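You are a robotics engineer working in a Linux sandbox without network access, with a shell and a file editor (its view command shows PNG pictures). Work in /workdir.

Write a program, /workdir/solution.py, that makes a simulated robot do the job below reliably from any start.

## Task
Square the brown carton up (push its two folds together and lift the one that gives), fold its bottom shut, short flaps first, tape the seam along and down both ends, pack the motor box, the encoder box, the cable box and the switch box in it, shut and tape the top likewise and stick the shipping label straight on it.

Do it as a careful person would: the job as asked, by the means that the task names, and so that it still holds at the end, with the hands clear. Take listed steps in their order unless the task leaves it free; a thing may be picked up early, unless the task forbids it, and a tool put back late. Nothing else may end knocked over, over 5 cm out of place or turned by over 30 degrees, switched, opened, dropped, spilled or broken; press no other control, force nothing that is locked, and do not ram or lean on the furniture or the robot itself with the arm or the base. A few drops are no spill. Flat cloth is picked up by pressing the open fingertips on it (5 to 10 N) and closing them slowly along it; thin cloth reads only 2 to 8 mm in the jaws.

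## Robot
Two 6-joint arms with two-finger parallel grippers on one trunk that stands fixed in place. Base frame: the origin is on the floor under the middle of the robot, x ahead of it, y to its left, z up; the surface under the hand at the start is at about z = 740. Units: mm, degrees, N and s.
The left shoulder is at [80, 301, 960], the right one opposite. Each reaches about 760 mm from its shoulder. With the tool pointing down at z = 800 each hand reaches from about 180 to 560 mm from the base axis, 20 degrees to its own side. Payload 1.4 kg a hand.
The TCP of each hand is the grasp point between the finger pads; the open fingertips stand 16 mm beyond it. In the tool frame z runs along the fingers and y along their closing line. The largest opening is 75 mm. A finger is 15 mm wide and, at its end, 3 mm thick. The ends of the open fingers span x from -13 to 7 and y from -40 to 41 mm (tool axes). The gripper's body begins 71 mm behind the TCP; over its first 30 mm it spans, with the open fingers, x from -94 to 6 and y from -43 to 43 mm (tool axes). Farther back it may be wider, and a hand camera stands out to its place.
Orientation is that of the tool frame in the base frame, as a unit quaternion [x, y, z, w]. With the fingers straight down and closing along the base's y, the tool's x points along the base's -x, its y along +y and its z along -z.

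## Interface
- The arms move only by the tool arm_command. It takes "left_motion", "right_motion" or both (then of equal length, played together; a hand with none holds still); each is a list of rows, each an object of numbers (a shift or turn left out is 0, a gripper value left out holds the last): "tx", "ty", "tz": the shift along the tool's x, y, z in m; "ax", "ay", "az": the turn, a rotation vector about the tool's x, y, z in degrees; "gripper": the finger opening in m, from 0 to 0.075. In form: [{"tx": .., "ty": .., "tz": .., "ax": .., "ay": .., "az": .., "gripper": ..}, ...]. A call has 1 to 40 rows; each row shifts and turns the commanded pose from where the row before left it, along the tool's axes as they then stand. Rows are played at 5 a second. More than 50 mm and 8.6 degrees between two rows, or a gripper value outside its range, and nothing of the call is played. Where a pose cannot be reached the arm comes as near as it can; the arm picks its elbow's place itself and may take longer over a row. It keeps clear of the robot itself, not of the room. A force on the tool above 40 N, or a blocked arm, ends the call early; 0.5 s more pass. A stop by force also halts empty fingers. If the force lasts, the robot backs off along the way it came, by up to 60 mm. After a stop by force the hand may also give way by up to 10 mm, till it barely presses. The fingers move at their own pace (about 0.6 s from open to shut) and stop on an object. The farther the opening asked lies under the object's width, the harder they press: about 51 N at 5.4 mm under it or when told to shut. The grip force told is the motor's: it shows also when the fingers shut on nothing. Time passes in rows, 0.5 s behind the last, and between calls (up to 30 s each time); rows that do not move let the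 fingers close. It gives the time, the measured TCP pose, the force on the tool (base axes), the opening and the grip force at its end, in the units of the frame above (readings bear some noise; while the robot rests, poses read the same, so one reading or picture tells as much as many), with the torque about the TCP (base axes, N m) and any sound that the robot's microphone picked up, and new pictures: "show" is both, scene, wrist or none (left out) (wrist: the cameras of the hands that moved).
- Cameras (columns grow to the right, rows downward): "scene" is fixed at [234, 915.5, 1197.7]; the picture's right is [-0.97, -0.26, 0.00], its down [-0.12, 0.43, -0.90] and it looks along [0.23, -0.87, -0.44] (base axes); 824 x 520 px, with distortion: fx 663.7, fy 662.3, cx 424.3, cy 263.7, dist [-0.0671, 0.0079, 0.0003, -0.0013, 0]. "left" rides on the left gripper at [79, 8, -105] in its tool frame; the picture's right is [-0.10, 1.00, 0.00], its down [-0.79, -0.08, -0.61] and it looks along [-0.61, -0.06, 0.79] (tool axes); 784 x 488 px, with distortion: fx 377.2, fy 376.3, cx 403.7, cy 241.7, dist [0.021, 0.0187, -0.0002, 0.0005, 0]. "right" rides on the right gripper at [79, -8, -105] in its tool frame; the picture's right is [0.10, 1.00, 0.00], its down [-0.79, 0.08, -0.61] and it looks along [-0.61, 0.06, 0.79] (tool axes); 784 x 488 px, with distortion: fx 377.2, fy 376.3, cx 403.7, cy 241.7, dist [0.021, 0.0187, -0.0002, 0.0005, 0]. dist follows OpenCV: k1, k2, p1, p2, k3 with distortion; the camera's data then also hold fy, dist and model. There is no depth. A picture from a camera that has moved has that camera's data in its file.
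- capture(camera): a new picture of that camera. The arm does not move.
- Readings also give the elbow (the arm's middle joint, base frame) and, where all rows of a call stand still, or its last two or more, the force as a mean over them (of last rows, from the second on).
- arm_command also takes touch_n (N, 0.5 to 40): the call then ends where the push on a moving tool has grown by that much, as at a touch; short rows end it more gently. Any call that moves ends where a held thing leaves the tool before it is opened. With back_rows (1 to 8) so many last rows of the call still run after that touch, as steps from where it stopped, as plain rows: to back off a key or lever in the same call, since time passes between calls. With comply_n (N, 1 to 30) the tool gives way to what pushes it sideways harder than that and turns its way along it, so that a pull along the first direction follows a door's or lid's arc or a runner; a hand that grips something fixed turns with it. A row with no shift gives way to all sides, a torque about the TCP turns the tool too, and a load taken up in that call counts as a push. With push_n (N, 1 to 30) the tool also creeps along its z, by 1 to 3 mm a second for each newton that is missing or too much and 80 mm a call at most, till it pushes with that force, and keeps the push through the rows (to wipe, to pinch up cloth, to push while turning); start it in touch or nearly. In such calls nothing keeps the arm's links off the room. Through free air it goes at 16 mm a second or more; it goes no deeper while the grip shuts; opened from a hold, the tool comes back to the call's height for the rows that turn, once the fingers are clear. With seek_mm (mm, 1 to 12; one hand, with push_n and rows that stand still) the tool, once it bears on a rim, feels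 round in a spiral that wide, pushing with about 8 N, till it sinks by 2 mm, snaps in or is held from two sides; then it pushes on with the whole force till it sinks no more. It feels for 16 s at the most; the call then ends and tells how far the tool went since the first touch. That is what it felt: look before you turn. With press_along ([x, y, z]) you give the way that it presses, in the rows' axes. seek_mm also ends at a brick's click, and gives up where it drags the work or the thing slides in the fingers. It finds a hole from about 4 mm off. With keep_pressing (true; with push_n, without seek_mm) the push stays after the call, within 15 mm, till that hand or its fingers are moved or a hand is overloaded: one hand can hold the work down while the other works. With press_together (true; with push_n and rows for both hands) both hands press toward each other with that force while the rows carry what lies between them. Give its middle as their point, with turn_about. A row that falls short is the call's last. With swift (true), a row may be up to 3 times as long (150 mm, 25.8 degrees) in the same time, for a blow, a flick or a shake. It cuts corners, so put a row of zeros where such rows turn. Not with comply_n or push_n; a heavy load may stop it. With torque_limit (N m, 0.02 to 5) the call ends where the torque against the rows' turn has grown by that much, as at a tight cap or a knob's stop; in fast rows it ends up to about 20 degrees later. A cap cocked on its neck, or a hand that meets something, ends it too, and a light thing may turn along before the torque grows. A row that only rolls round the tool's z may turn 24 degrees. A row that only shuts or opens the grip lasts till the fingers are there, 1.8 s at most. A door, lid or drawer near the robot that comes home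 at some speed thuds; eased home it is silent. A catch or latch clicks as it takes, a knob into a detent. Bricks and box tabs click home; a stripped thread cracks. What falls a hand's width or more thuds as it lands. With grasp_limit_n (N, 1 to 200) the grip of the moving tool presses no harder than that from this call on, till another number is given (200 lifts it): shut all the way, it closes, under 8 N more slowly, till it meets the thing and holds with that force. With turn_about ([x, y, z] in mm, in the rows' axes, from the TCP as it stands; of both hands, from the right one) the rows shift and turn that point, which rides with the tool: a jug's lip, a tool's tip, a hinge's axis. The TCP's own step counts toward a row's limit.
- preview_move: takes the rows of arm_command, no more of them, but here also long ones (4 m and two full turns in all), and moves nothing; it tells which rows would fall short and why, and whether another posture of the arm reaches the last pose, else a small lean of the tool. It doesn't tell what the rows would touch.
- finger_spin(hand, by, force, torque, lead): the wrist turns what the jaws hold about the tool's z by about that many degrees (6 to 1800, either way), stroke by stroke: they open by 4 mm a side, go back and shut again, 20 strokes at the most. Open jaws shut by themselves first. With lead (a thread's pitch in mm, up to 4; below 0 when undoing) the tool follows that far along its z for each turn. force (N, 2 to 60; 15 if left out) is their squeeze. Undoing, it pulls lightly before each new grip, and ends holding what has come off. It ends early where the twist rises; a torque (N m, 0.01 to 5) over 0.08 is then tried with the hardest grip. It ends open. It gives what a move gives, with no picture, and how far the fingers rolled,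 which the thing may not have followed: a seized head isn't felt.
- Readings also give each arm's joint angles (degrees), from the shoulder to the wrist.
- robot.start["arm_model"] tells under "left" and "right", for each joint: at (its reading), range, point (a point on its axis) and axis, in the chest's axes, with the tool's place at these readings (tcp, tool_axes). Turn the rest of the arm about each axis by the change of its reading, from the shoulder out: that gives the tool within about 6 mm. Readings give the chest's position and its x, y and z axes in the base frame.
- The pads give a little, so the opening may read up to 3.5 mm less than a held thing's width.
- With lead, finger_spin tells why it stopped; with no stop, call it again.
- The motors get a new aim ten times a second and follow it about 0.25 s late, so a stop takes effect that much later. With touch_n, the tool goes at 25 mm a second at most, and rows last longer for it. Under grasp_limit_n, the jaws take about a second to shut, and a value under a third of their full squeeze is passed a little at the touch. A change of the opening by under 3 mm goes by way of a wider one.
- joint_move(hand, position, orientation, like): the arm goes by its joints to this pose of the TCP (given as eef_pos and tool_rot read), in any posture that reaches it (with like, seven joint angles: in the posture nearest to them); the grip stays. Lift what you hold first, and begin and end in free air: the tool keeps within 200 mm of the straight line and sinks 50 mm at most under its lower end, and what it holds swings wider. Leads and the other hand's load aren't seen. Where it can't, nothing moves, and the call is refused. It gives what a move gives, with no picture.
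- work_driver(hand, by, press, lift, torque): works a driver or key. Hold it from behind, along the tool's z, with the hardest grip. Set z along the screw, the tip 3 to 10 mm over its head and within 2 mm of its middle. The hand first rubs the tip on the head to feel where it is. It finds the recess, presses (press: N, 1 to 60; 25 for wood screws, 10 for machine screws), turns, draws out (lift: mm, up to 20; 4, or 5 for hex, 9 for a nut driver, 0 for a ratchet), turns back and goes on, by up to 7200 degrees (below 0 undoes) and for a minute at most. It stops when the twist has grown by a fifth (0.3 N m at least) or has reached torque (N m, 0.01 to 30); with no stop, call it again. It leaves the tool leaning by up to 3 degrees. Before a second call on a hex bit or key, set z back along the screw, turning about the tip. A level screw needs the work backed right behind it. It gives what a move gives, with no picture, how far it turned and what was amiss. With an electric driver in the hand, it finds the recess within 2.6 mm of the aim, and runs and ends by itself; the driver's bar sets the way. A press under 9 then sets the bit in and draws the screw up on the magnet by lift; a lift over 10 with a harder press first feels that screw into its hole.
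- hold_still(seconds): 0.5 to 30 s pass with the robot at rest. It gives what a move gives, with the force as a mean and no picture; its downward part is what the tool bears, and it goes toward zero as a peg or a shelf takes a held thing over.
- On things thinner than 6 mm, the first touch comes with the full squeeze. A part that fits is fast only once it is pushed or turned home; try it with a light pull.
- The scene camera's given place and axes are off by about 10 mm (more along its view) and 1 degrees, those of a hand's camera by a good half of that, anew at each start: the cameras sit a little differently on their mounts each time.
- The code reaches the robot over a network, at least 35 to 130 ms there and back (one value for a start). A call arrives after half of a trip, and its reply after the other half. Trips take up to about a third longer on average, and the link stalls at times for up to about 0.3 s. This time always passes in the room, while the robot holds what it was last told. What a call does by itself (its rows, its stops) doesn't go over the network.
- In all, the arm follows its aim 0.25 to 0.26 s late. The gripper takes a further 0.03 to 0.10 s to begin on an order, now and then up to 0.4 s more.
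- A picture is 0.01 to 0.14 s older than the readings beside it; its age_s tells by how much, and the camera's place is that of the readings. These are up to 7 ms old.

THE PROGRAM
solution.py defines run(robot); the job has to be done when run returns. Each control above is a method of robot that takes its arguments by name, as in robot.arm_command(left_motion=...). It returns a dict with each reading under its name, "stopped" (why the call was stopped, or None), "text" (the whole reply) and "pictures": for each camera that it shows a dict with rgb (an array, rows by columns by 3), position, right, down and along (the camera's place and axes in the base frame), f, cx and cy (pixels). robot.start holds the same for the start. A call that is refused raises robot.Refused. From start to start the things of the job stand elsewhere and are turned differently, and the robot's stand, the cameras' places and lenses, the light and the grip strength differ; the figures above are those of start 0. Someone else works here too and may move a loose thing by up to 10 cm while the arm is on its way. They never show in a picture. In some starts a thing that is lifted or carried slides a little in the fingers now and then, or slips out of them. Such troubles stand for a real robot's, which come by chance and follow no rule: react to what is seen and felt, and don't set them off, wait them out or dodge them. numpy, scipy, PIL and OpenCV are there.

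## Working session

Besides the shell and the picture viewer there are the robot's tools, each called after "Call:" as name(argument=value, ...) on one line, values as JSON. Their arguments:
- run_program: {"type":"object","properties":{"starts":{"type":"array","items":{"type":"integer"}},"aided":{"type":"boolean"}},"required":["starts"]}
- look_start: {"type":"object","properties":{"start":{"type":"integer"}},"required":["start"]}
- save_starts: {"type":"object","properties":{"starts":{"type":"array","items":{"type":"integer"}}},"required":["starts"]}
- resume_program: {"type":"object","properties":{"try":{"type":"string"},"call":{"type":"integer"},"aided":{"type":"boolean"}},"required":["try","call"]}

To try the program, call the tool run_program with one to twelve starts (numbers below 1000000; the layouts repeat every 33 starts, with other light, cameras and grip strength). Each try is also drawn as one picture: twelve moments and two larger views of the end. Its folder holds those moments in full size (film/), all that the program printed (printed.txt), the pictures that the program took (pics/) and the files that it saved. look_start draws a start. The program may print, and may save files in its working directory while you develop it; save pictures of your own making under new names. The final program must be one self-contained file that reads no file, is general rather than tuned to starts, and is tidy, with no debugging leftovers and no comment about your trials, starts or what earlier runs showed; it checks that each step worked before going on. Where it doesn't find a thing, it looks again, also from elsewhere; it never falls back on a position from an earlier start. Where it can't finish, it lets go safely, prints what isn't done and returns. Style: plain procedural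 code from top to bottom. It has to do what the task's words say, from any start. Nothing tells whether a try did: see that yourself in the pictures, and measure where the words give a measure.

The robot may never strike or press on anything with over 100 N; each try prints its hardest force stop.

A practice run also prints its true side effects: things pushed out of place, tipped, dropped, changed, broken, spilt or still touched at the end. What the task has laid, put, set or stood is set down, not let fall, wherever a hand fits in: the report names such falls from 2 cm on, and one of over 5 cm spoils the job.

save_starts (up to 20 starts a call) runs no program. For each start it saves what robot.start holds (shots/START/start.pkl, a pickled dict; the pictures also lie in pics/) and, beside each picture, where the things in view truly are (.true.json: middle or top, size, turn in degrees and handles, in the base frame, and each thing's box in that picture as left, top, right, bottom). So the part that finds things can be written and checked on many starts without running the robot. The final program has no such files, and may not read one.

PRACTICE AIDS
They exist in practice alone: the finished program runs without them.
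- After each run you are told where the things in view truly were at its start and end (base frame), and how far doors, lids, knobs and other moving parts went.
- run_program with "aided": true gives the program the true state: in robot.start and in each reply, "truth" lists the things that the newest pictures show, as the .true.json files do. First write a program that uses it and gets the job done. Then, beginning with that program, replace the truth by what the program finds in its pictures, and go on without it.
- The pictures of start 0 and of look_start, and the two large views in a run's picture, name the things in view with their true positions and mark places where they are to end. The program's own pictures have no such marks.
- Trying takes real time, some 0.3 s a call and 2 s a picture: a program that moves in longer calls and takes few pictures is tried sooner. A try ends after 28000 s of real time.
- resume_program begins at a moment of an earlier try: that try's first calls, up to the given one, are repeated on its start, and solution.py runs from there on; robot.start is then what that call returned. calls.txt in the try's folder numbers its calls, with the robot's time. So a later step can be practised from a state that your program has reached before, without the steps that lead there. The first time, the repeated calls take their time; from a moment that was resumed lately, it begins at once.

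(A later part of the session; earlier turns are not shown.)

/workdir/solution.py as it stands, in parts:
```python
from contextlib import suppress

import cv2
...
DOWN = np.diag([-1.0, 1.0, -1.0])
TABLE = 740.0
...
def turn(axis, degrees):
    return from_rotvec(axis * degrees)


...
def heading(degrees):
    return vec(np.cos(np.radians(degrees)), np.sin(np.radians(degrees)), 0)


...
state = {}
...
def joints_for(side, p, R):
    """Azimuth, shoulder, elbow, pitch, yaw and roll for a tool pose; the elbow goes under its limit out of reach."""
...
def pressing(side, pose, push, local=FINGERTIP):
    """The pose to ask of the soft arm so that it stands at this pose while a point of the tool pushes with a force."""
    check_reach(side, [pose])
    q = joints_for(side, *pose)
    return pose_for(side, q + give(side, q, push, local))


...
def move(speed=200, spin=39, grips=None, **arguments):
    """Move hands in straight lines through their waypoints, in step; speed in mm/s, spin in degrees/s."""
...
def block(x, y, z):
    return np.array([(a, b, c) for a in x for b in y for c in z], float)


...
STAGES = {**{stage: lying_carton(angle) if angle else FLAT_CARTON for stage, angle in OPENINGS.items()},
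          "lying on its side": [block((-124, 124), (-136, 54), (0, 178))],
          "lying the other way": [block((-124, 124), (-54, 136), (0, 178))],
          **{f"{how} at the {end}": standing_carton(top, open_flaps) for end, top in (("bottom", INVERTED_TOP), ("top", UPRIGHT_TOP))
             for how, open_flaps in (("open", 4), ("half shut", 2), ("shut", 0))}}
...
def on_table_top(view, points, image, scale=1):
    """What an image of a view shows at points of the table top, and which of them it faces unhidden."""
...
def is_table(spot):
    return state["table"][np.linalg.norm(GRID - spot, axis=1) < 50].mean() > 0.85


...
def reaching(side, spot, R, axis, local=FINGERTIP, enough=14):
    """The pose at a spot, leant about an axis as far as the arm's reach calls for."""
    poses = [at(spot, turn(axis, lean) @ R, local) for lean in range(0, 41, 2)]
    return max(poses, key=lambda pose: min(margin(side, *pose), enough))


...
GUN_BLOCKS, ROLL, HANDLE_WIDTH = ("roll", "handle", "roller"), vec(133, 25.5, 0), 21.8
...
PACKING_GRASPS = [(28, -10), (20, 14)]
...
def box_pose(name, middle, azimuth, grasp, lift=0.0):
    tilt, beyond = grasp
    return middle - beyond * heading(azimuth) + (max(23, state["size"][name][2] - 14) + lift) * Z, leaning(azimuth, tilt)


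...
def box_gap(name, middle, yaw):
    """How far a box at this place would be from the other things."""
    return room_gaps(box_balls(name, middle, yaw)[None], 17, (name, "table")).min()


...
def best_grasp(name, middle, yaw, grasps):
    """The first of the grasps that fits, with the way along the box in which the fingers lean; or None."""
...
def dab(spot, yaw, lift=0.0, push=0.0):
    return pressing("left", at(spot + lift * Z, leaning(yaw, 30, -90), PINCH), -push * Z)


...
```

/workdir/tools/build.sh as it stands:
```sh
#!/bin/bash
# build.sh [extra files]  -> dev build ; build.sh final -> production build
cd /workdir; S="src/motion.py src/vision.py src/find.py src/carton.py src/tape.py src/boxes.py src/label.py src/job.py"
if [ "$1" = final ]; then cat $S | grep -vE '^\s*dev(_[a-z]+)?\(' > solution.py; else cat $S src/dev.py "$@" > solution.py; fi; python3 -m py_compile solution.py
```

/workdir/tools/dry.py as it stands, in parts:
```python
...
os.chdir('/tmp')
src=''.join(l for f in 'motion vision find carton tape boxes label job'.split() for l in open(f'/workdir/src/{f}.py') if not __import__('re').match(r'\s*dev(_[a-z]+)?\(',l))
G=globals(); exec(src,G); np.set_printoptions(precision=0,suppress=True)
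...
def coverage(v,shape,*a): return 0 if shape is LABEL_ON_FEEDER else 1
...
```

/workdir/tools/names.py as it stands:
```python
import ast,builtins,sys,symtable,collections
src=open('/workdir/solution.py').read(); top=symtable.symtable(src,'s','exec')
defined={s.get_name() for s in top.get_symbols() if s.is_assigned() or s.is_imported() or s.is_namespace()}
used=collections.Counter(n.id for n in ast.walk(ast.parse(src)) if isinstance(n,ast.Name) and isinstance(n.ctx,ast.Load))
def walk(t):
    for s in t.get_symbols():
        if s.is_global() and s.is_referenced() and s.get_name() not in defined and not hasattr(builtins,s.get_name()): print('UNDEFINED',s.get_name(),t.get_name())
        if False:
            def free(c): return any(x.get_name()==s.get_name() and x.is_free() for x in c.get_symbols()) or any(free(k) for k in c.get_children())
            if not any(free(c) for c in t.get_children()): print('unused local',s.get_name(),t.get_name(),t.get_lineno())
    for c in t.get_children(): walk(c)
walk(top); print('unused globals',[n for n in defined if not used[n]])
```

```bash
cd /workdir && sed -n 30,447p src/motion.py
```

```text
def vec(*values):
    return np.array(values, float)


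def unit(v):
    return v / np.linalg.norm(v)


def from_rotvec(degrees):
    return cv2.Rodrigues(np.radians(degrees))[0]


def turn(axis, degrees):
    return from_rotvec(axis * degrees)


def rotvec(R):
    return np.degrees(Rotation.from_matrix(R).as_rotvec())


def cross(a, b):
    return vec(a[1] * b[2] - a[2] * b[1], a[2] * b[0] - a[0] * b[2], a[0] * b[1] - a[1] * b[0])


def heading(degrees):
    return vec(np.cos(np.radians(degrees)), np.sin(np.radians(degrees)), 0)


def bearing(v):
    return np.degrees(np.arctan2(v[1], v[0]))


def wrap(degrees, period=360.0):
    return (degrees + period / 2) % period - period / 2


def tool(along, camera_side):
    """Tool orientation with the fingers along one direction and the camera toward another."""
    z = unit(np.asarray(along, float))
    x = unit(camera_side - z * np.dot(camera_side, z))
    return np.column_stack([x, cross(z, x), z])


def leaning(azimuth, tilt, roll=0):
    """Tool orientation with the fingers tilted from straight down toward an azimuth, the camera under them."""
    return turn(Z, azimuth) @ turn(Y, -tilt) @ DOWN @ turn(Z, roll)


def shifted(pose, shift):
    return pose[0] + shift, pose[1]


def at(point, R, local=(0, 0, 13)):
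    """The tool pose that puts a point given in the tool frame on a point of the room."""
    return np.asarray(point, float) - R @ np.asarray(local, float), R


# ---------------------------------------------------------------- arm model

SHOULDER = {"left": vec(60, 300, 960), "right": vec(60, -300, 960)}
UPPER_ARM, FOREARM, FOREARM_BEND, WRIST_LINK, HAND, TCP_OFFSET = 264.0, 252.2, 13.75, 74.0, 166.3, 44.0
FINGERTIP = vec(0, 0, 13)
JOINT_LOW = vec(-148, -88, 16, -88, -88, -118)
JOINT_HIGH = vec(148, 118, 175, 88, 88, 118)
JOINT_STIFFNESS = vec(80, 80, 80, 10, 10, 10)  # N m per radian
JOINT_SAG = vec(0, 0.11, 0.05, 0.55, 0.55, 0)  # degrees per N m that the motors do not read
# An arm's errors: the zeros of its joints, the place of its shoulder, its sag, and its camera's place and turn.
ZEROS, SEAT, SAG, CAMERA_PLACE, CAMERA_TURN = slice(0, 6), slice(6, 9), 9, slice(10, 13), slice(13, 16)

state = {}


def shoulder_of(side):
    return SHOULDER[side] + state["errors"][side][SEAT]


def unread(q, errors):
    """How much farther the joints have turned than their motors read."""
    upper, fore, slope, yaw = np.radians((q[1], q[1] + q[2] - FOREARM_BEND, q[1] + q[2] + q[3], q[4]))
    wrist = (0.8 + 0.63 * np.cos(yaw)) * np.sin(slope)
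    elbow = wrist + 4.45 * np.sin(fore)
    weight = vec(0, elbow + 7.25 * np.sin(upper), elbow, wrist, 0.63 * np.cos(slope) * np.sin(yaw), 0)
    return errors[ZEROS] + (1 + errors[SAG]) * JOINT_SAG * weight


def joints_for(side, p, R):
    """Azimuth, shoulder, elbow, pitch, yaw and roll for a tool pose; the elbow goes under its limit out of reach."""
    w = p - HAND * R[:, 2] - TCP_OFFSET * R[:, 0] - shoulder_of(side)
    azimuth = bearing(w)
    out, across, z = heading(azimuth), heading(azimuth + 90), R[:, 2]
    slope = (np.arctan2(z @ out, z[2]) + np.pi / 4) % (2 * np.pi) - np.pi / 4
    x0 = cross(across, np.sin(slope) * out + np.cos(slope) * Z)
    roll = np.arctan2(R[:, 0] @ cross(z, x0), R[:, 0] @ x0)
    a = w @ out - 20 - WRIST_LINK * np.sin(slope)
    b = w[2] - WRIST_LINK * np.cos(slope)
    c = (a * a + b * b - UPPER_ARM ** 2 - FOREARM ** 2) / (2 * UPPER_ARM * FOREARM)
    bend = np.arccos(np.clip(c, -1, 1))
    shoulder = np.degrees(np.arctan2(a, b) - np.arctan2(FOREARM * np.sin(bend), UPPER_ARM + FOREARM * np.cos(bend)))
    elbow = np.degrees(bend) + FOREARM_BEND
    return vec(azimuth, shoulder, elbow - 100 * max(c - 1, 0), np.degrees(slope) - shoulder - elbow,
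               np.degrees(np.arcsin(np.clip(z @ across, -1, 1))), np.degrees(roll))


def pose_for(side, q):
    def link(angle):
        return np.sin(np.radians(angle)) * heading(q[0]) + np.cos(np.radians(angle)) * Z

    slope = q[1] + q[2] + q[3]
    w = (shoulder_of(side) + 20 * heading(q[0]) + UPPER_ARM * link(q[1])
         + FOREARM * link(q[1] + q[2] - FOREARM_BEND) + WRIST_LINK * link(slope))
    R = turn(Z, q[0]) @ turn(Y, slope) @ turn(X, -q[4]) @ turn(Z, q[5])
    return w + HAND * R[:, 2] + TCP_OFFSET * R[:, 0], R


def margin(side, p, R):
    """Degrees that the tightest joint has left at a tool pose; negative out of reach."""
    q = joints_for(side, p, R) - state["errors"][side][ZEROS]
    return min((q - JOINT_LOW).min(), (JOINT_HIGH - q).min())


def give(side, q, push, local):
    """How far the joints give, in degrees, when a point of the tool pushes with a force."""
    places = [p + R @ local for p, R in (pose_for(side, q + step) for step in np.r_[np.zeros((1, 6)), 0.01 * np.eye(6)])]
    torques = (np.array(places[1:]) - places[0]) @ push / 1000 / np.radians(0.01)
    return np.degrees(torques / JOINT_STIFFNESS)


def pressing(side, pose, push, local=FINGERTIP):
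    """The pose to ask of the soft arm so that it stands at this pose while a point of the tool pushes with a force."""
    check_reach(side, [pose])
    q = joints_for(side, *pose)
    return pose_for(side, q + give(side, q, push, local))


# ---------------------------------------------------------------- motion

def read_pose(side):
    r = state["reading"]
    return np.array(r[side + "_eef_pos"], float), Rotation.from_quat(r[side + "_tool_rot"]).as_matrix()


def read_joints(side):
    a, s = state["reading"][side + "_joint angles"], SIGN[side]
    return vec(-s * a[0], a[1], a[3], a[4], s * (a[5] - 90), -s * a[6])


def measured(side):
    """Where the tool truly is: the motors' readings, corrected by the calibration."""
    q = read_joints(side)
    return pose_for(side, q + unread(q, state["errors"][side]))


def resync(side):
    state["aim"][side], state["sent"][side] = measured(side), read_pose(side)


def opening(side):
    return state["reading"][side + "_gripper_width"]


def aim(side):
    return state["aim"][side]


def camera_axes(shot):
    return np.column_stack([shot["right"], shot["down"], shot["along"]])


def begin(robot):
    state.update(robot=robot, reading=robot.start, aim={}, sent={}, room={}, mount={}, load=dict.fromkeys(SIDES),
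                 errors={side: np.zeros(16) for side in SIDES}, carried={side: [] for side in SIDES},
                 greys={side: [] for side in SIDES}, heard="", size={}, box=None, packed=[], tried=[], jumbled=False, jammed=False,
                 gun_held=False, gun_touched=False, taped=None)
    for side in SIDES:
        resync(side)
        (p, R), shot = pose_for(side, read_joints(side)), robot.start["pictures"][side]
        state["mount"][side] = R.T @ (shot["position"] - p), R.T @ camera_axes(shot)


def between(a, b, t):
    return a[0] + t * (b[0] - a[0]), a[1] @ from_rotvec(t * rotvec(a[1].T @ b[1]))


def check_reach(side, poses):
    for p, R in poses:
        require(margin(side, p, R) > -6, f"the {side} hand cannot reach {np.round(p)}")


def command_for(side, pose):
    """What to ask of the motors for a true tool pose, given the load in the hand and the calibration."""
    q, errors = joints_for(side, *pose), state["errors"][side]
    if state["load"][side]:
        q = q + give(side, q, *state["load"][side])
    return shifted(pose_for(side, np.clip(q - unread(q, errors), JOINT_LOW, JOINT_HIGH)), -errors[SEAT])


def step_between(a, b):
    return np.r_[a[1].T @ (b[0] - a[0]) / 1000, rotvec(a[1].T @ b[1])]


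def order(control, **arguments):
    """Work a control of the robot; returns why it fell short, or None."""
    try:
        reply = state["reading"] = control(**arguments)
    except state["robot"].Refused as why:
        return Failed(f"a move was refused: {why}")
    state["heard"] += reply.get("heard") or ""
    if reply["stopped"]:
        return Failed(f"a move was stopped: {reply['stopped']}")
    return OutOfReach("an arm could not go where it was sent") if "out of reach" in reply["text"] else None


def play(paths, grips=None, grip_at=0.0, **options):
    """Play one pose per row for each hand in paths."""
    for side, path in paths.items():
        check_reach(side, path)
    rows = {side: [] for side in paths}
    for poses in zip(*paths.values()):
        legs = {side: (state["sent"][side], command_for(side, pose)) for side, pose in zip(paths, poses)}
        steps = [step_between(*leg) for leg in legs.values()]
        parts = 1 + int(max(max(np.linalg.norm(s[:3]) / 0.0495, np.linalg.norm(s[3:]) / 8.5) for s in steps))
        for (side, (a, b)), pose in zip(legs.items(), poses):
            for k in range(parts):
                step = step_between(between(a, b, k / parts), between(a, b, (k + 1) / parts))
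                rows[side].append(dict(zip(("tx", "ty", "tz", "ax", "ay", "az"), map(float, step))))
            state["aim"][side], state["sent"][side] = pose, b
    for side, width in (grips or {}).items():
        rows[side][int(grip_at * len(rows[side]))]["gripper"] = float(np.clip(width, 0, 75)) / 1000
    for first in range(0, len(rows[side]), 40):
        motions = {side + "_motion": rows[side][first:first + 40] for side in rows}
        trouble = order(state["robot"].arm_command, **motions, **options)
        if trouble:
            for side in paths if isinstance(trouble, OutOfReach) else SIDES:
                resync(side)
            raise trouble


def move(speed=200, spin=39, grips=None, **arguments):
    """Move hands in straight lines through their waypoints, in step; speed in mm/s, spin in degrees/s."""
    ways = {side: arguments.pop(side) for side in SIDES if side in arguments}
    ways = {side: [aim(side)] + (way if isinstance(way, list) else [way]) for side, way in ways.items()}
    paths = {side: [] for side in ways}
    for k in range(1, max(map(len, ways.values()))):
        legs = {side: (way[min(k - 1, len(way) - 1)], way[min(k, len(way) - 1)]) for side, way in ways.items()}
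        seconds = max(max(np.linalg.norm(b[0] - a[0]) / speed, np.linalg.norm(rotvec(a[1].T @ b[1])) / spin)
                      for a, b in legs.values())
        count = max(1, int(np.ceil(seconds * 5)))
        for side, (a, b) in legs.items():
            paths[side] += [between(a, b, (i + 1) / count) for i in range(count)]
    play(paths, grips, **arguments)


def grip(rows=1, **widths):
    options = {key: widths.pop(key) for key in list(widths) if key not in SIDES}
    play({side: [aim(side)] * rows for side in widths}, widths, **options)


def both(poses):
    """Waypoints for move, from a list of poses by hand."""
    return {side: [pose[side] for pose in poses] for side in poses[0]}


def wait(seconds):
    order(state["robot"].hold_still, seconds=seconds)


def tip(side, local=FINGERTIP):
    p, R = measured(side)
    return p + R @ local


def picture(camera):
    return state["robot"].capture(camera=camera)["pictures"][camera]


# ---------------------------------------------------------------- free paths
# Arms, hands and what they carry are sets of balls (x, y, z, radius); the things in the room are upright blocks.

FINGER_BALLS = [(-4, 0, 6, 10), (-3, 3, -12, 11), (-26, 3, -14, 11), (-4, 6, -32, 13), (-26, 6, -32, 13), (-46, 6, -34, 12),
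                (-6, 8, -54, 15), (-36, 8, -54, 15), (-64, 8, -55, 14)]
HAND_BALLS = ([(x, y, -86, 21) for x in (-10, -44, -78) for y in (-27, 0, 27)] + [(-44, 0, z, 33) for z in (-120, -150, -180)]
              + [(84, 0, -112, 28), (50, 0, -120, 11), (20, 0, -127, 11)])
REST = {"left": (vec(290, 330, 1040), leaning(-25, 25)), "right": (vec(290, -330, 1040), leaning(25, 25))}
FIXTURES = {"table": (vec(500, 0, 0), 0, 600, 900, TABLE), "platform": (vec(0, 0, 0), 0, 166, 430, 875),
            **{side + " shoulder": (SHOULDER[side], 0, 52, 52, 1000) for side in SIDES}}


def body(side, joints, widths):
    """The balls of one arm for each row of joint angles and finger openings."""
    a = np.radians(joints)
    slope = a[:, 1] + a[:, 2] + a[:, 3]

    def link(angle):
        return np.column_stack([np.sin(angle) * np.cos(a[:, 0]), np.sin(angle) * np.sin(a[:, 0]), np.cos(angle)])

    shoulder = shoulder_of(side) + 20 * link(np.full(len(a), np.pi / 2))
    elbow = shoulder + UPPER_ARM * link(a[:, 1])
    bend = elbow + FOREARM * link(a[:, 1] + a[:, 2] - np.radians(FOREARM_BEND))
    wrist = bend + WRIST_LINK * link(slope)
    links = ([shoulder + t * (elbow - shoulder) for t in (0.5, 0.75, 1)]
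             + [bend - back * link(a[:, 1] + a[:, 2]) for back in range(0, 246, 35)]
             + [(bend + wrist) / 2] + [wrist + out * link(slope - np.pi / 2) for out in (0, 25, 50, 72)])
    R = (Rotation.from_euler("ZYX", np.column_stack([a[:, 0], slope, -a[:, 4]])) * Rotation.from_rotvec(a[:, 5:] * Z)).as_matrix()
    hand = np.array([(x, s * y, z, r) for x, y, z, r in FINGER_BALLS for s in (1, -1)] + HAND_BALLS + state["carried"][side], float)
    spread = np.r_[np.tile((0.5, -0.5), len(FINGER_BALLS)), np.zeros(len(hand) - 2 * len(FINGER_BALLS))]
    local = hand[:, :3] + vec(TCP_OFFSET, 0, HAND) + np.outer(widths, spread)[..., None] * Y
    placed = wrist[:, None] + local @ R.transpose(0, 2, 1)
    return np.concatenate([placed, np.stack(links, 1)], 1), np.r_[hand[:, 3], [38] * 12, [33] * 4]


def gaps_to(blocks, points, radii):
    """For each row of balls, how far it stays from each block (middle, yaw, half length, half width, top)."""
    gaps = []
    for middle, yaw, half_length, half_width, top in blocks:
        d = points - middle
        over = np.stack([abs(d @ heading(yaw)) - half_length, abs(d @ heading(yaw + 90)) - half_width, points[..., 2] - top])
        gaps.append((np.linalg.norm(np.maximum(over, 0), axis=0) + np.minimum(over.max(0), 0) - radii).min(1))
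    return np.column_stack(gaps)


def room_gaps(points, radii, ignore=()):
    return gaps_to([block for name, block in {**FIXTURES, **state["room"]}.items() if name not in ignore], points, radii)


def fits(side, poses, width, ignore=(), gap=-2.0):
    """Whether a hand reaches all these poses without touching anything but the things named."""
    if any(margin(side, *pose) < 2 for pose in poses):
        return False
    joints = np.array([joints_for(side, *pose) for pose in poses])
    return room_gaps(*body(side, joints, np.full(len(poses), width)), ignore).min() > gap


def gaps_along(joints, widths, moving):
    bodies = {side: body(side, joints[side], widths[side]) for side in SIDES}
    (a, ra), (b, rb) = bodies.values()
    squares = (a * a).sum(2)[:, :, None] + (b * b).sum(2)[:, None] - 2 * a @ b.transpose(0, 2, 1)
    between_arms = (np.sqrt(np.maximum(squares, 0)) - ra[:, None] - rb).min((1, 2))
    return np.column_stack([between_arms] + [room_gaps(*bodies[side]) for side in moving])


def free_path(ends, widths, moving, clearance=24.0):
    """Joint angles from start to goal for both arms, bent by a random search till they clear the room and each other."""
    t = np.linspace(0, 1, 41)
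    waves = np.sin(np.pi * np.outer(t, (1, 2, 3)))

    def path(bends):
        joints = {side: a + np.outer(t, b - a) for side, (a, b) in ends.items()}
        for side, bend in zip(moving, bends):
            low, high = JOINT_LOW + state["errors"][side][ZEROS] + 1, JOINT_HIGH + state["errors"][side][ZEROS] - 1
            joints[side] = np.clip(joints[side] + waves @ bend, np.minimum(low, joints[side]), np.maximum(high, joints[side]))
        return joints

    bends = np.zeros((len(moving), 3, 6))
    gaps = gaps_along(path(bends), widths, moving)
    needed = np.minimum(clearance, np.minimum(gaps[0] - 2 + 60 * t[:, None], gaps[-1] - 2 + 60 * (1 - t[:, None])))

    def judge(bends):
        joints = path(bends)
        lack = np.maximum(needed - gaps_along(joints, widths, moving), 0)
        return lack.sum() + 0.03 * sum(np.linalg.norm(np.diff(joints[side], axis=0), axis=1).sum() for side in moving), lack.max()

    (best, lack), random, spare = judge(bends), np.random.default_rng(0), 0
    for _ in range(2500):
        if lack < 1 and spare <= 0:
            break
        trial = bends * random.choice((1, 1, 0.9)) + (random.normal(size=bends.shape) * random.choice((2, 6, 18))
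                                                      * (random.random(bends.shape) < 0.3) / vec(1, 2, 3)[:, None])
        spare = 80 if lack >= 1 else spare - 1
        cost, trial_lack = judge(trial)
        if cost < best:
            bends, best, lack = trial, cost, trial_lack
    require(lack < clearance - 4, "no free path for the arms")
    return path(bends)


def swing(grips=None, **goals):
    """Move hands to their goals on a path that keeps clear of everything."""
    for side, goal in goals.items():
        check_reach(side, [goal])
    starts = {side: joints_for(side, *(aim(side) if side in goals else measured(side))) for side in SIDES}
    ends = {side: (starts[side], joints_for(side, *goals[side]) if side in goals else starts[side]) for side in SIDES}
    widths = {side: (opening(side), (grips or {}).get(side, opening(side))) for side in SIDES}
    widths = {side: np.repeat((a, max(a, b), b), (12, 25, 4)) for side, (a, b) in widths.items()}
    joints = free_path(ends, widths, list(goals))
    ways = {side: [aim(side)] + [pose_for(side, q) for q in joints[side][1:-1]] + [goals[side]] for side in goals}
    rows = [0]
    for k in range(1, 40):
        steps = [step_between(way[rows[-1]], way[k + 1]) for way in ways.values()]
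        turned = max(abs(joints[side][k + 1] - joints[side][rows[-1]]).max() for side in ways)
        if turned > 11 or any(np.linalg.norm(s[:3]) > 0.046 or np.linalg.norm(s[3:]) > 8 for s in steps):
            rows.append(k)
    play({side: [way[k] for k in rows[1:] + [40]] for side, way in ways.items()}, grips, grip_at=0.35)


def rest(*sides):
    swing(**{side: REST[side] for side in sides or SIDES})


def settle(side):
    """The pose that the motors aim at drifts, and after a stop it is known only roughly; name it to them anew."""
    p, R = state["sent"][side]
    order(state["robot"].joint_move, hand=side, position=p.tolist(), orientation=Rotation.from_matrix(R).as_quat().tolist(),
          like=state["reading"][side + "_joint angles"])


def get_clear():
    """Draw both hands back and up from whatever they may touch."""
    state["aim"] = {side: measured(side) for side in SIDES}
    for back, up in ((25, 10), (25, 45), (0, 60)):
        poses = {side: (p - back * (not state["carried"][side]) * R[:, 2] + up * Z, R) for side, (p, R) in state["aim"].items()}
        poses = {side: pose if pose[0][2] < 1080 and margin(side, *pose) > 0 else aim(side) for side, pose in poses.items()}
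        with suppress(Failed):
            move(speed=120, **poses)
    for side in SIDES:
        with suppress(Failed):
            if side == "left" or not state["gun_held"]:
                rest(side)
            settle(side)
```

```bash
cd /workdir && cat src/job.py src/label.py
```

```text
# ---------------------------------------------------------------- the job

TRIES = 6
# What a quarter turn makes of each stage, and what quarter_turn has to know of it.
TURNS = {"a tube": ("open at the bottom", 89, 136, (10, 0)), "lying the other way": ("shut at the bottom", 89, 136, (10, 0)),
         "shut at the bottom": ("lying on its side", 136, 89, (0, 0)), "lying on its side": ("open at the top", 89, 54, (-24, 8))}


def station(xs, y, yaw, along, half_width):
    """The first of these places at which the carton, reaching so far along itself, keeps clear of the instruction board."""
    rim = block(np.linspace(*along, 15), np.linspace(-half_width, half_width, 9), (20,))
    x = next((x for x in xs if gaps_to([state["room"]["board", 0]], placed(rim, (x, y, yaw))[None], 0).min() > 12), xs[-1])
    return vec(x, y, TABLE)


def plan_room():
    """Choose where the carton is to lie and stand, and note which part of the table it and the hands need."""
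    middle, yaw = state["planned_for"] = state["carton"]
    square = station(np.arange(np.clip(middle[0] - 45, 400, 420), 355, -5), 20, SQUARE_YAW, (-150, 260), 136)
    state.update(square=square, flat=square - 55 * Y)
    for end, x in (("bottom", 405), ("top", 430)):
        state[end] = station(np.arange(x, x - 35, -5), -10, TAPING_YAW, (-124, 124), 89)
    state["needed"] = [(vec(600, -200, 0), 0, 500, 375, 900), (square + vec(25, 135, 0), 0, 65, 140, 900),
                       (state["flat"], SQUARE_YAW, 216, 146, 900), (state["flat"] + 15 * X, SQUARE_YAW, 262, 45, 900)]
    state["needed"] += [(middle + t * (state["flat"] - middle), yaw + t * (SQUARE_YAW - yaw), 205 + 8 * t, 134 + 8 * t, 900)
                        for t in np.linspace(0, 1, 6)]


def make_gun_ready():
    for _ in range(3):
        find_gun(state["room"]["roll"][0])
        dev_gun()
        if gun_is_ready(*state["gun"]):
            return
        shift_gun(*gun_parking())
    raise Failed("the tape gun does not stay where it is put")


def put_gun_back():
    goal, goal_yaw = state["gun_at_first"]
    for _ in range(3):
        find_gun(state["room"]["roll"][0])
        dev_gun()
        if np.linalg.norm(state["gun"][0] - goal) < 20 and abs(state["gun"][1] - goal_yaw) < 10:
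            return
        shift_gun(goal, goal_yaw)
    raise Failed("the tape gun does not stay where it is put")


def make_room():
    """Move the tape gun and the boxes out of the way of the carton."""
    plan_room()
    find_lost_boxes()
    rest("left")
    make_gun_ready()
    rest("right")
    for _ in range(12):
        names = [name for name in BOX_SIZE if in_the_way(name, *state["room"][name][:2])]
        if not names:
            return
        move_a_box(names)
    raise Failed("the boxes are still in the way")


def bring_flat():
    """Drag the flat carton to where both hands can push hard on its folds."""
    for off, turned in ((18, 5), (25, 7), (35, 9)):
        middle, yaw = carton(*OPENINGS)
        if OPENINGS[state["stage"]] > 10 or np.linalg.norm(middle - state["flat"]) < off and abs(yaw - SQUARE_YAW) < turned:
            return
        if np.linalg.norm(middle - state["planned_for"][0]) > 40:
            make_room()
        drag_flat(middle, yaw, state["flat"])
        note_carton(state["stage"], state["flat"], SQUARE_YAW)
        state["planned_for"] = state["carton"]
    raise Failed("the flat carton does not follow the fingers")


def square_up():
    bring_flat()
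    (middle, yaw), angle = state["carton"], OPENINGS[state["stage"]]
    if state["stage"] == "a tube":
        return
    fold = take_folds(middle, yaw, angle)
    if angle < 10:
        crack_open(fold, yaw)
    raise_walls(fold, yaw, angle if angle > 10 else 45)
    note_carton("a tube", vec(*fold[:2], TABLE) + LONG / 2 * heading(yaw), yaw)
    carton(*OPENINGS)
    require(state["stage"] == "a tube", "the carton did not stay square")


def bring_to(station_name, slack=1.0):
    """Slide the carton to a station, held a little under its top."""
    goal, goal_yaw = state[station_name], SQUARE_YAW if station_name == "square" else TAPING_YAW
    off, turned = slack * (vec(25, 6) if station_name == "square" else vec(14, 3.5))
    height = (UPRIGHT_TOP if state["stage"].endswith("top") else INVERTED_TOP) - 38
    for _ in range(4):
        middle, yaw = carton()
        if np.linalg.norm(middle - goal) < off and abs(yaw - goal_yaw) < turned:
            return
        slide(middle, yaw, goal, goal_yaw, height, *((1.5, 9) if state["packed"] else (0.7, 6)))
        note_carton(state["stage"], goal, goal_yaw)
    raise Failed("the carton does not go where it is pushed")


def turn_over():
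    after, *how = TURNS[state["stage"]]
    bring_to("square", slack=1.45)
    quarter_turn(*state["carton"], *how)
    note_carton(after, state["square"], SQUARE_YAW)


def turn_bottom_up():
    carton("a tube", "open at the bottom")
    if state["stage"] == "a tube":
        turn_over()
        carton()


def turn_upright():
    for _ in range(7):
        find_rolled_carton()
        if state["stage"] == "open at the top":
            return
        turn_over()
    raise Failed("the carton does not stay upright")


def fold_short(end, top):
    bring_to("square")
    fold_short_flaps(*carton(), top, end == "top")
    note_carton(f"half shut at the {end}", *state["carton"])
    require(not flaps_stand(find_carton(state["stage"]), end, "open", "half shut"), "a short flap sprang back up")


def shut_and_tape(end, top):
    half_shut, shut = f"half shut at the {end}", f"shut at the {end}"
    if state["taped"] != end:
        carton(half_shut, shut)
        if state["jammed"]:
            fold_short(end, top)
        make_gun_ready()
        bring_to(end)
        fold_long_flaps(*carton(), top, end == "top")
        note_carton(shut, *state["carton"])
        find_carton(shut, sides=["right"])
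        take_gun()
        bare = lay_tape(*state["carton"], top)
        require(not bare, "no tape went on " + " and ".join(bare))
        state["taped"] = end
        rest("left")
        lay_gun_down()
    if flaps_stand(find_carton(shut), end, "half shut", "shut"):
        state["taped"] = None
        raise Failed("the tape does not hold the flaps")


def pack(name):
    bring_to("square")
    rest("right")
    find_lost_boxes()
    for _ in range(8):
        if name in state["packed"]:
            return
        taking = best_grasp(name, *state["room"][name][:2], PACKING_GRASPS)
        if taking is None:
            move_a_box([name])
        elif pick_box(name, *taking):
            lower_into_carton(name, taking[1])
            note_carton(state["stage"], *state["carton"])
    raise Failed(f"the {name} cannot be taken up")


JOB = [("finding the things", survey), ("making room", make_room), ("squaring the carton", square_up),
       ("turning its bottom up", turn_bottom_up),
       ("folding the short bottom flaps", fold_short, "bottom", INVERTED_TOP),
       ("shutting and taping the bottom", shut_and_tape, "bottom", INVERTED_TOP),
       ("sliding the carton back", bring_to, "square"), ("turning it upright", turn_upright),
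       *((f"packing the {name}", pack, name) for name in BOX_SIZE),
       ("folding the short top flaps", fold_short, "top", UPRIGHT_TOP),
       ("shutting and taping the top", shut_and_tape, "top", UPRIGHT_TOP),
       ("putting the tape gun back", put_gun_back), ("sliding the carton back", bring_to, "square"),
       ("taking the label", take_label), ("laying it on the carton", lay_label), ("pressing it down", press_label),
       ("clearing the hands", rest)]


def let_go():
    """Take the hands out of the way and put down what they hold."""
    state["seen"] = False
    if state["box"] and not holds_box():
        state["box"], state["carried"]["left"], state["lost_at"] = None, [], vec(*tip("left")[:2], TABLE)
    holds_gun()
    get_clear()
    with suppress(Failed):
        if holds_gun():
            lay_gun_down()
        if state["box"]:
            set_box_down(*state["box"])


def persist(step, *arguments):
    for _ in range(TRIES):
        try:
            step(*arguments)
            return True
        except Exception as trouble:
            print(f"Trouble: {trouble}.")
            let_go()
    return False


def run(robot):
    begin(robot)
    for k, (_, *step) in enumerate(JOB):
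        if not persist(*step):
            print("Not done: " + "; ".join(name for name, *_ in JOB[k:]) + ".")
            return
    print("The carton is packed, taped and labelled.")


# ---------------------------------------------------------------- label

LABEL_LENGTH, LABEL_BITE = 114.0, 15.0
LABEL_ON_CARTON = [block((-57, 57), (-38, 38), (UPRIGHT_TOP - 2 - TABLE,))]
PINCH = vec(-3, 0, 15)


def pinch_off_line(point, azimuth):
    """How far the right fingertips stand to the left of a level line, and by how much they are turned from it."""
    return vec((tip("right", PINCH) - point) @ heading(azimuth + 90), wrap(bearing(measured("right")[1][:, 2]) - azimuth))


def take_label():
    """Pinch the end that stands out from the feeder and peel the label off; notes how it sits in the fingers."""
    rest("left")
    find_label(state["label"][0])
    middle, yaw = state["label"]
    bite = middle + (LABEL_BITE - LABEL_LENGTH / 2) * heading(yaw + 90) + 73 * Z

    def poses(skew, tilt):
        return [at(bite - back * heading(yaw + 90 + skew) + lift * Z, leaning(yaw + 90 + skew, tilt, 90), PINCH)
                for back, lift in ((50, 60), (35, 2), (0, 0), (15, 12), (30, 42), (50, 100))]

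    grasps = [(skew, tilt) for gap in (8, 0) for skew in (0, -12, 12, -24, 24) for tilt in (66, 60, 54)
              if fits("right", poses(skew, tilt), 34, ("feeder",), gap)]
    require(grasps, "the label is out of reach")
    above, before, pinching, *peeling = poses(*grasps[0])
    swing(right=above, grips={"right": 34})
    move(speed=80, right=before)
    move(speed=40, right=pinching)
    grip(2, right=0)
    state["label_in_hand"] = pinch_off_line(middle, yaw + 90)
    dev_note('label in hand', grasps[0], *state["label_in_hand"])
    move(speed=45, right=peeling)
    view = snapshot("right")
    require(coverage([view], LABEL_ON_FEEDER, (*middle[:2], yaw), "white") < 0.5, "the label stayed on the feeder")
    state["carried"]["right"] = [(-3, 0, z, 30) for z in (45, 85)]


def dab(spot, yaw, lift=0.0, push=0.0):
    return pressing("left", at(spot + lift * Z, leaning(yaw, 30, -90), PINCH), -push * Z)


def lay_label():
    """Lay the label's free end on the near flap, hold it there and let go of the other end."""
    (middle, yaw), (u, v) = state["carton"], axes_of(state["carton"][1])
    place = middle - 42 * v
    free_end = place + (UPRIGHT_TOP - 2 - TABLE) * Z - (LABEL_LENGTH / 2 - 11) * u
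    aside, skew = state["label_in_hand"]

    def held(slope, lift=0.0, back=0.0, tilt=66):
        reach = (LABEL_LENGTH - LABEL_BITE) * (np.cos(np.radians(slope)) * u + np.sin(np.radians(slope)) * Z)
        return at(free_end + reach + lift * Z + back * u - aside * v, leaning(yaw + 180 + skew, tilt, 90), PINCH)

    swing(right=held(38, 45), left=dab(free_end - 30 * u, yaw, 80), grips={"left": 0})
    move(speed=50, right=held(38, 15))
    dev_note('label hover', *pinch_off_line(place, yaw + 180))
    aside, skew = 2 * state["label_in_hand"] - pinch_off_line(place, yaw + 180)
    move(speed=50, right=[held(38), held(28), held(18), held(9)])
    dev_note('label laid', *pinch_off_line(place, yaw + 180))
    move(speed=60, left=[dab(free_end + along * u, yaw, *how) for along in (12, 40) for how in ((14,), (0, 8), (0, 8), (14,))][:-1])
    state["carried"]["right"], state["label"] = [], (place, yaw)
    grip(2, right=10)
    move(speed=60, right=[held(9, 0, 25), held(9, 25, 55, 60), held(9, 70, 95, 45)])
    dev('label_free')
    move(speed=110, left=dab(free_end + 40 * u, yaw, 30))


def press_label():
    """Press the label down all over, and see that it lies straight."""
    (middle, yaw), (u, v) = state["label"], axes_of(state["label"][1])
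    spots = [middle + (UPRIGHT_TOP - 2 - TABLE) * Z + along * u + (k % 3 - 1) * 23 * v for k, along in enumerate(range(-49, 50, 7))]
    swing(left=dab(spots[0], yaw, 30), grips={"left": 0})
    move(speed=90, left=[dab(spot, yaw, *how) for spot in spots for how in ((16,), (0, 8), (0, 8), (0, 8), (16,))] + [dab(spots[-1], yaw, 70)])
    place = locate(find_carton(state["stage"]), LABEL_ON_CARTON, "white", around(middle, yaw, 60, 30), 0.35)
    dev_label(place)
    require(place is not None, "the label is not to be seen on the carton")
    state["label"] = on_table(place)
    require(abs(wrap(place[2] - state["carton"][1], 90)) < 10, "the label does not lie straight")
```

```bash
cd /workdir && for p in "boxes 134" "boxes 146" "boxes 175" "carton 43" "find 151" "find 240" "find 287" "label 76" "tape 30" "vision 112" "vision 142" "vision 350"; do set -- $p; echo "--- $1 $2"; sed -n "$(($2-2)),$(($2+2))p" src/$1.py; done
```

```text
--- boxes 134
        for way in (0, -30, 30, -60, 60, -90, 90):
            if (box_gap(name, spot, way) > 26 and not in_the_way(name, spot, way, 6) and can_grasp(name, spot, way, grasp)
                    and joints_for("left", *box_pose(name, spot, way, grasp, 50))[2] > 45 and best_grasp(name, spot, way, PACKING_GRASPS)):
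                return spot, way
    return None
--- boxes 146
    least = min(box_gap(name, middle, yaw) - 1, 10)
    for goal in sorted(goals, key=lambda goal: np.linalg.norm(goal - HANDY) + 0.5 * np.linalg.norm(goal - middle)):
        if box_gap(name, goal, yaw) > 20 and is_table(goal) and all(box_gap(name, place, yaw) > least for place in np.linspace(middle, goal, 9)):
            for roll in (0, 60, -60, 90, -90, 108, -108):
                if (not tried_before(name, middle, roll) and margin("left", *drag_poses(name, middle, goal, roll, 35)[0]) > 8
--- boxes 175

    others = [name for name in BOX_SIZE if name in state["room"] and name not in names]
    for name in sorted(names, key=distance) + sorted(others, key=lambda name: np.linalg.norm(state["room"][name][0] - state["room"][names[0]][0])):
        if shift_box(name, HANDY if name in names else ASIDE):
            return
--- carton 43
    along = unit(corner - fold)
    spot = fold - (3 + 2 * rise + gap) * u + (7 * rise - 5 + lift) * Z
    left = pressing("left", reaching("left", spot, frame @ turn(X, -24 - 12 * rise) @ DOWN, u), push * along - min(push, 4 - 3 * rise) * Z)
    if straddle:
        outer = vec(0, -37.5, 14)
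--- find 151
    steps, counts = 0, 0
    for view in views:
        light, seen = (a.reshape(-1, len(ys)) for a in on_table_top(view, block(handle[0] + np.arange(0, 500, 10), ys, (TABLE,)), view["light"]))
        seen = seen[:, 3:] & seen[:, :-3]
        steps, counts = steps + (np.minimum(abs(light[:, 3:] - light[:, :-3]), 0.2) * seen).sum(0), counts + seen.sum(0)
--- find 240
    """Whether the views show the flaps that stand up at one stage and are folded at the next."""
    middle, yaw = state["carton"]
    share = max(coverage([view], STAGES[f"{how} at the {end}"], (*middle[:2], yaw), "card", STAGES[f"{folded} at the {end}"]) for view in views)
    dev_note('flaps', how, share)
    return share > 0.65
--- find 287
    for step in range(6):
        front = 44 * step * np.tan(BOARD_LEAN)
        state["room"]["board", step] = (foot + (193 + front) / 2 * heading(yaw + 90), yaw, 210, (193 - front) / 2, TABLE + 44 * (step + 1))
    if ball is not None:
        state["room"].update(dish=(on_table(ball)[0], 0, 60, 60, TABLE + 22), ball=(on_table(ball)[0], 0, 33, 33, TABLE + 70))
--- label 76
    spots = [middle + (UPRIGHT_TOP - 2 - TABLE) * Z + along * u + (k % 3 - 1) * 23 * v for k, along in enumerate(range(-49, 50, 7))]
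    swing(left=dab(spots[0], yaw, 30), grips={"left": 0})
    move(speed=90, left=[dab(spot, yaw, *how) for spot in spots for how in ((16,), (0, 8), (0, 8), (0, 8), (16,))] + [dab(spots[-1], yaw, 70)])
    place = locate(find_carton(state["stage"]), LABEL_ON_CARTON, "white", around(middle, yaw, 60, 30), 0.35)
    dev_label(place)
--- tape 30
    handle, yaw = state["gun"]
    start, end = handle + turn(Z, yaw) @ ROLL, goal + turn(Z, goal_yaw) @ ROLL
    return [(start + t * (end - start) - turn(Z, yaw + t * (goal_yaw - yaw)) @ ROLL, yaw + t * (goal_yaw - yaw)) for t in np.linspace(0, 1, 6)]


--- vision 112

def outlines(mask, least=40):
    contours = cv2.findContours(cv2.morphologyEx(mask, cv2.MORPH_CLOSE, np.ones((5, 5), np.uint8)), cv2.RETR_LIST, cv2.CHAIN_APPROX_SIMPLE)[0]
    return [cv2.convexHull(contour)[:, 0] for contour in contours if -cv2.contourArea(contour, True) > least]

--- vision 142
            cv2.fillConvexPoly(mask, hull, 255)
        mask = 255 * np.minimum(mask, 1)
        view[colour, "layer"] = cv2.GaussianBlur(mask, (0, 0), 1.0), cv2.resize(mask, view["free"].shape[::-1], interpolation=cv2.INTER_AREA)
    fine, coarse = view[colour, "layer"]
    return fine, (coarse / np.float32(127.5) - 1) * view["free"]
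--- vision 350
def view_pose(side, target, distance, azimuth, elevation, roll=0):
    """The free pose for looking at a target that is nearest to the one wished for; a stretched arm would shake."""
    options = [(abs(more) / 6 + abs(aside) / 3 + abs(steeper) + abs(other - roll) / 5, distance + more, azimuth + aside, elevation + steeper, other)
               for more in (-100, -50, 0, 50, 120, 200) for aside in range(-60, 61, 15) for steeper in range(-32, 41, 8)
               for other in (0, 25, -25) if 26 < elevation + steeper < 87]
```

```bash
cd /workdir && cp -r src /tmp/src_before_cosmetics && cat > /tmp/cos.py <<'EOF'
import re
def sub(f,a,b):
    p=f'src/{f}.py'; s=open(p).read()
    assert s.count(a)==1,(f,a,s.count(a))
    open(p,'w').write(s.replace(a,b))
sub('motion','from contextlib import suppress\n','''"""Square a flat carton up, shut and tape its bottom, pack four boxes, shut and tape its top and stick the label on.

Lengths are in mm, angles in degrees and forces in N, in the robot's base frame. A pose is a position and a rotation matrix.
"""
from contextlib import suppress
''')
sub('boxes','''and joints_for("left", *box_pose(name, spot, way, grasp, 50))[2] > 45 and best_grasp(name, spot, way, PACKING_GRASPS)):''',
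'''and joints_for("left", *box_pose(name, spot, way, grasp, 50))[2] > 45
                    and best_grasp(name, spot, way, PACKING_GRASPS)):''')
sub('boxes','''if box_gap(name, goal, yaw) > 20 and is_table(goal) and all(box_gap(name, place, yaw) > least for place in np.linspace(middle, goal, 9)):''',
'''if (box_gap(name, goal, yaw) > 20 and is_table(goal)
                and all(box_gap(name, place, yaw) > least for place in np.linspace(middle, goal, 9))):''')
sub('boxes','''    for name in sorted(names, key=distance) + sorted(others, key=lambda name: np.linalg.norm(state["room"][name][0] - state["room"][names[0]][0])):''',
'''    others.sort(key=lambda name: np.linalg.norm(state["room"][name][0] - state["room"][names[0]][0]))
    for name in sorted(names, key=distance) + others:''')
sub('carton','''    left = pressing("left", reaching("left", spot, frame @ turn(X, -24 - 12 * rise) @ DOWN, u), push * along - min(push, 4 - 3 * rise) * Z)''',
'''    left = pressing("left", reaching("left", spot, frame @ turn(X, -24 - 12 * rise) @ DOWN, u),
                    push * along - min(push, 4 - 3 * rise) * Z)''')
sub('find','''        light, seen = (a.reshape(-1, len(ys)) for a in on_table_top(view, block(handle[0] + np.arange(0, 500, 10), ys, (TABLE,)), view["light"]))''',
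'''        spots = block(handle[0] + np.arange(0, 500, 10), ys, (TABLE,))
        light, seen = (a.reshape(-1, len(ys)) for a in on_table_top(view, spots, view["light"]))''')
sub('find','''    share = max(coverage([view], STAGES[f"{how} at the {end}"], (*middle[:2], yaw), "card", STAGES[f"{folded} at the {end}"]) for view in views)''',
'''    share = max(coverage([view], STAGES[f"{how} at the {end}"], (*middle[:2], yaw), "card", STAGES[f"{folded} at the {end}"])
                for view in views)''')
sub('find','''(foot + (193 + front) / 2 * heading(yaw + 90), yaw, 210, (193 - front) / 2, TABLE + 44 * (step + 1))''',
'''(foot + (193 + front) / 2 * heading(yaw + 90), yaw,
                                        210, (193 - front) / 2, TABLE + 44 * (step + 1))''')
sub('label','''    move(speed=90, left=[dab(spot, yaw, *how) for spot in spots for how in ((16,), (0, 8), (0, 8), (0, 8), (16,))] + [dab(spots[-1], yaw, 70)])''',
'''    dabs = [dab(spot, yaw, *how) for spot in spots for how in ((16,), (0, 8), (0, 8), (0, 8), (16,))]
    move(speed=90, left=dabs + [dab(spots[-1], yaw, 70)])''')
sub('tape','''    return [(start + t * (end - start) - turn(Z, yaw + t * (goal_yaw - yaw)) @ ROLL, yaw + t * (goal_yaw - yaw)) for t in np.linspace(0, 1, 6)]''',
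'''    return [(start + t * (end - start) - turn(Z, yaw + t * (goal_yaw - yaw)) @ ROLL, yaw + t * (goal_yaw - yaw))
            for t in np.linspace(0, 1, 6)]''')
sub('vision','''    contours = cv2.findContours(cv2.morphologyEx(mask, cv2.MORPH_CLOSE, np.ones((5, 5), np.uint8)), cv2.RETR_LIST, cv2.CHAIN_APPROX_SIMPLE)[0]''',
'''    closed = cv2.morphologyEx(mask, cv2.MORPH_CLOSE, np.ones((5, 5), np.uint8))
    contours = cv2.findContours(closed, cv2.RETR_LIST, cv2.CHAIN_APPROX_SIMPLE)[0]''')
sub('vision','''cv2.GaussianBlur(mask, (0, 0), 1.0), cv2.resize(mask, view["free"].shape[::-1], interpolation=cv2.INTER_AREA)''',
'''(cv2.GaussianBlur(mask, (0, 0), 1.0),
                                 cv2.resize(mask, view["free"].shape[::-1], interpolation=cv2.INTER_AREA))''')
sub('vision','''abs(other - roll) / 5, distance + more, azimuth + aside, elevation + steeper, other)''',
'''abs(other - roll) / 5,
                distance + more, azimuth + aside, elevation + steeper, other)''')
EOF
python3 /tmp/cos.py && tools/build.sh final && python3 tools/names.py && grep -nE "dev|start [0-9]|trial|run [0-9]|open\(|pickle|truth" solution.py | head -20; timeout 250 python3 tools/dry.py 6 | tail -5; head -3 solution.py; grep -c dev_ solution.py
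```

```text
unused globals ['run']
399:        trial = bends * random.choice((1, 1, 0.9)) + (random.normal(size=bends.shape) * random.choice((2, 6, 18))
402:        cost, trial_lack = judge(trial)
404:            bends, best, lack = trial, cost, trial_lack
645:                trials = [place + sign * step * way for sign in (1, -1) for way in (X, Y, 70 / size * Z)]
646:                trial = max((votes(trial), *trial) for trial in trials)
647:                if trial[0] <= score:
649:                score, *place = best[k] = trial
1224:def crack_open(fold, yaw):
1996:        crack_open(fold, yaw)
6 ok t=728 pics 66 cpu 16 420.0 430.0 G[ 505. -461.]54 m>[400. 350.] c~[447. 293.]r0 e~[560. 340.]r108 G[ 454. -347.]7 {}
"""Square a flat carton up, shut and tape its bottom, pack four boxes, shut and tape its top and stick the label on.

Lengths are in mm, angles in degrees and forces in N, in the robot's base frame. A pose is a position and a rotation matrix.
0
```

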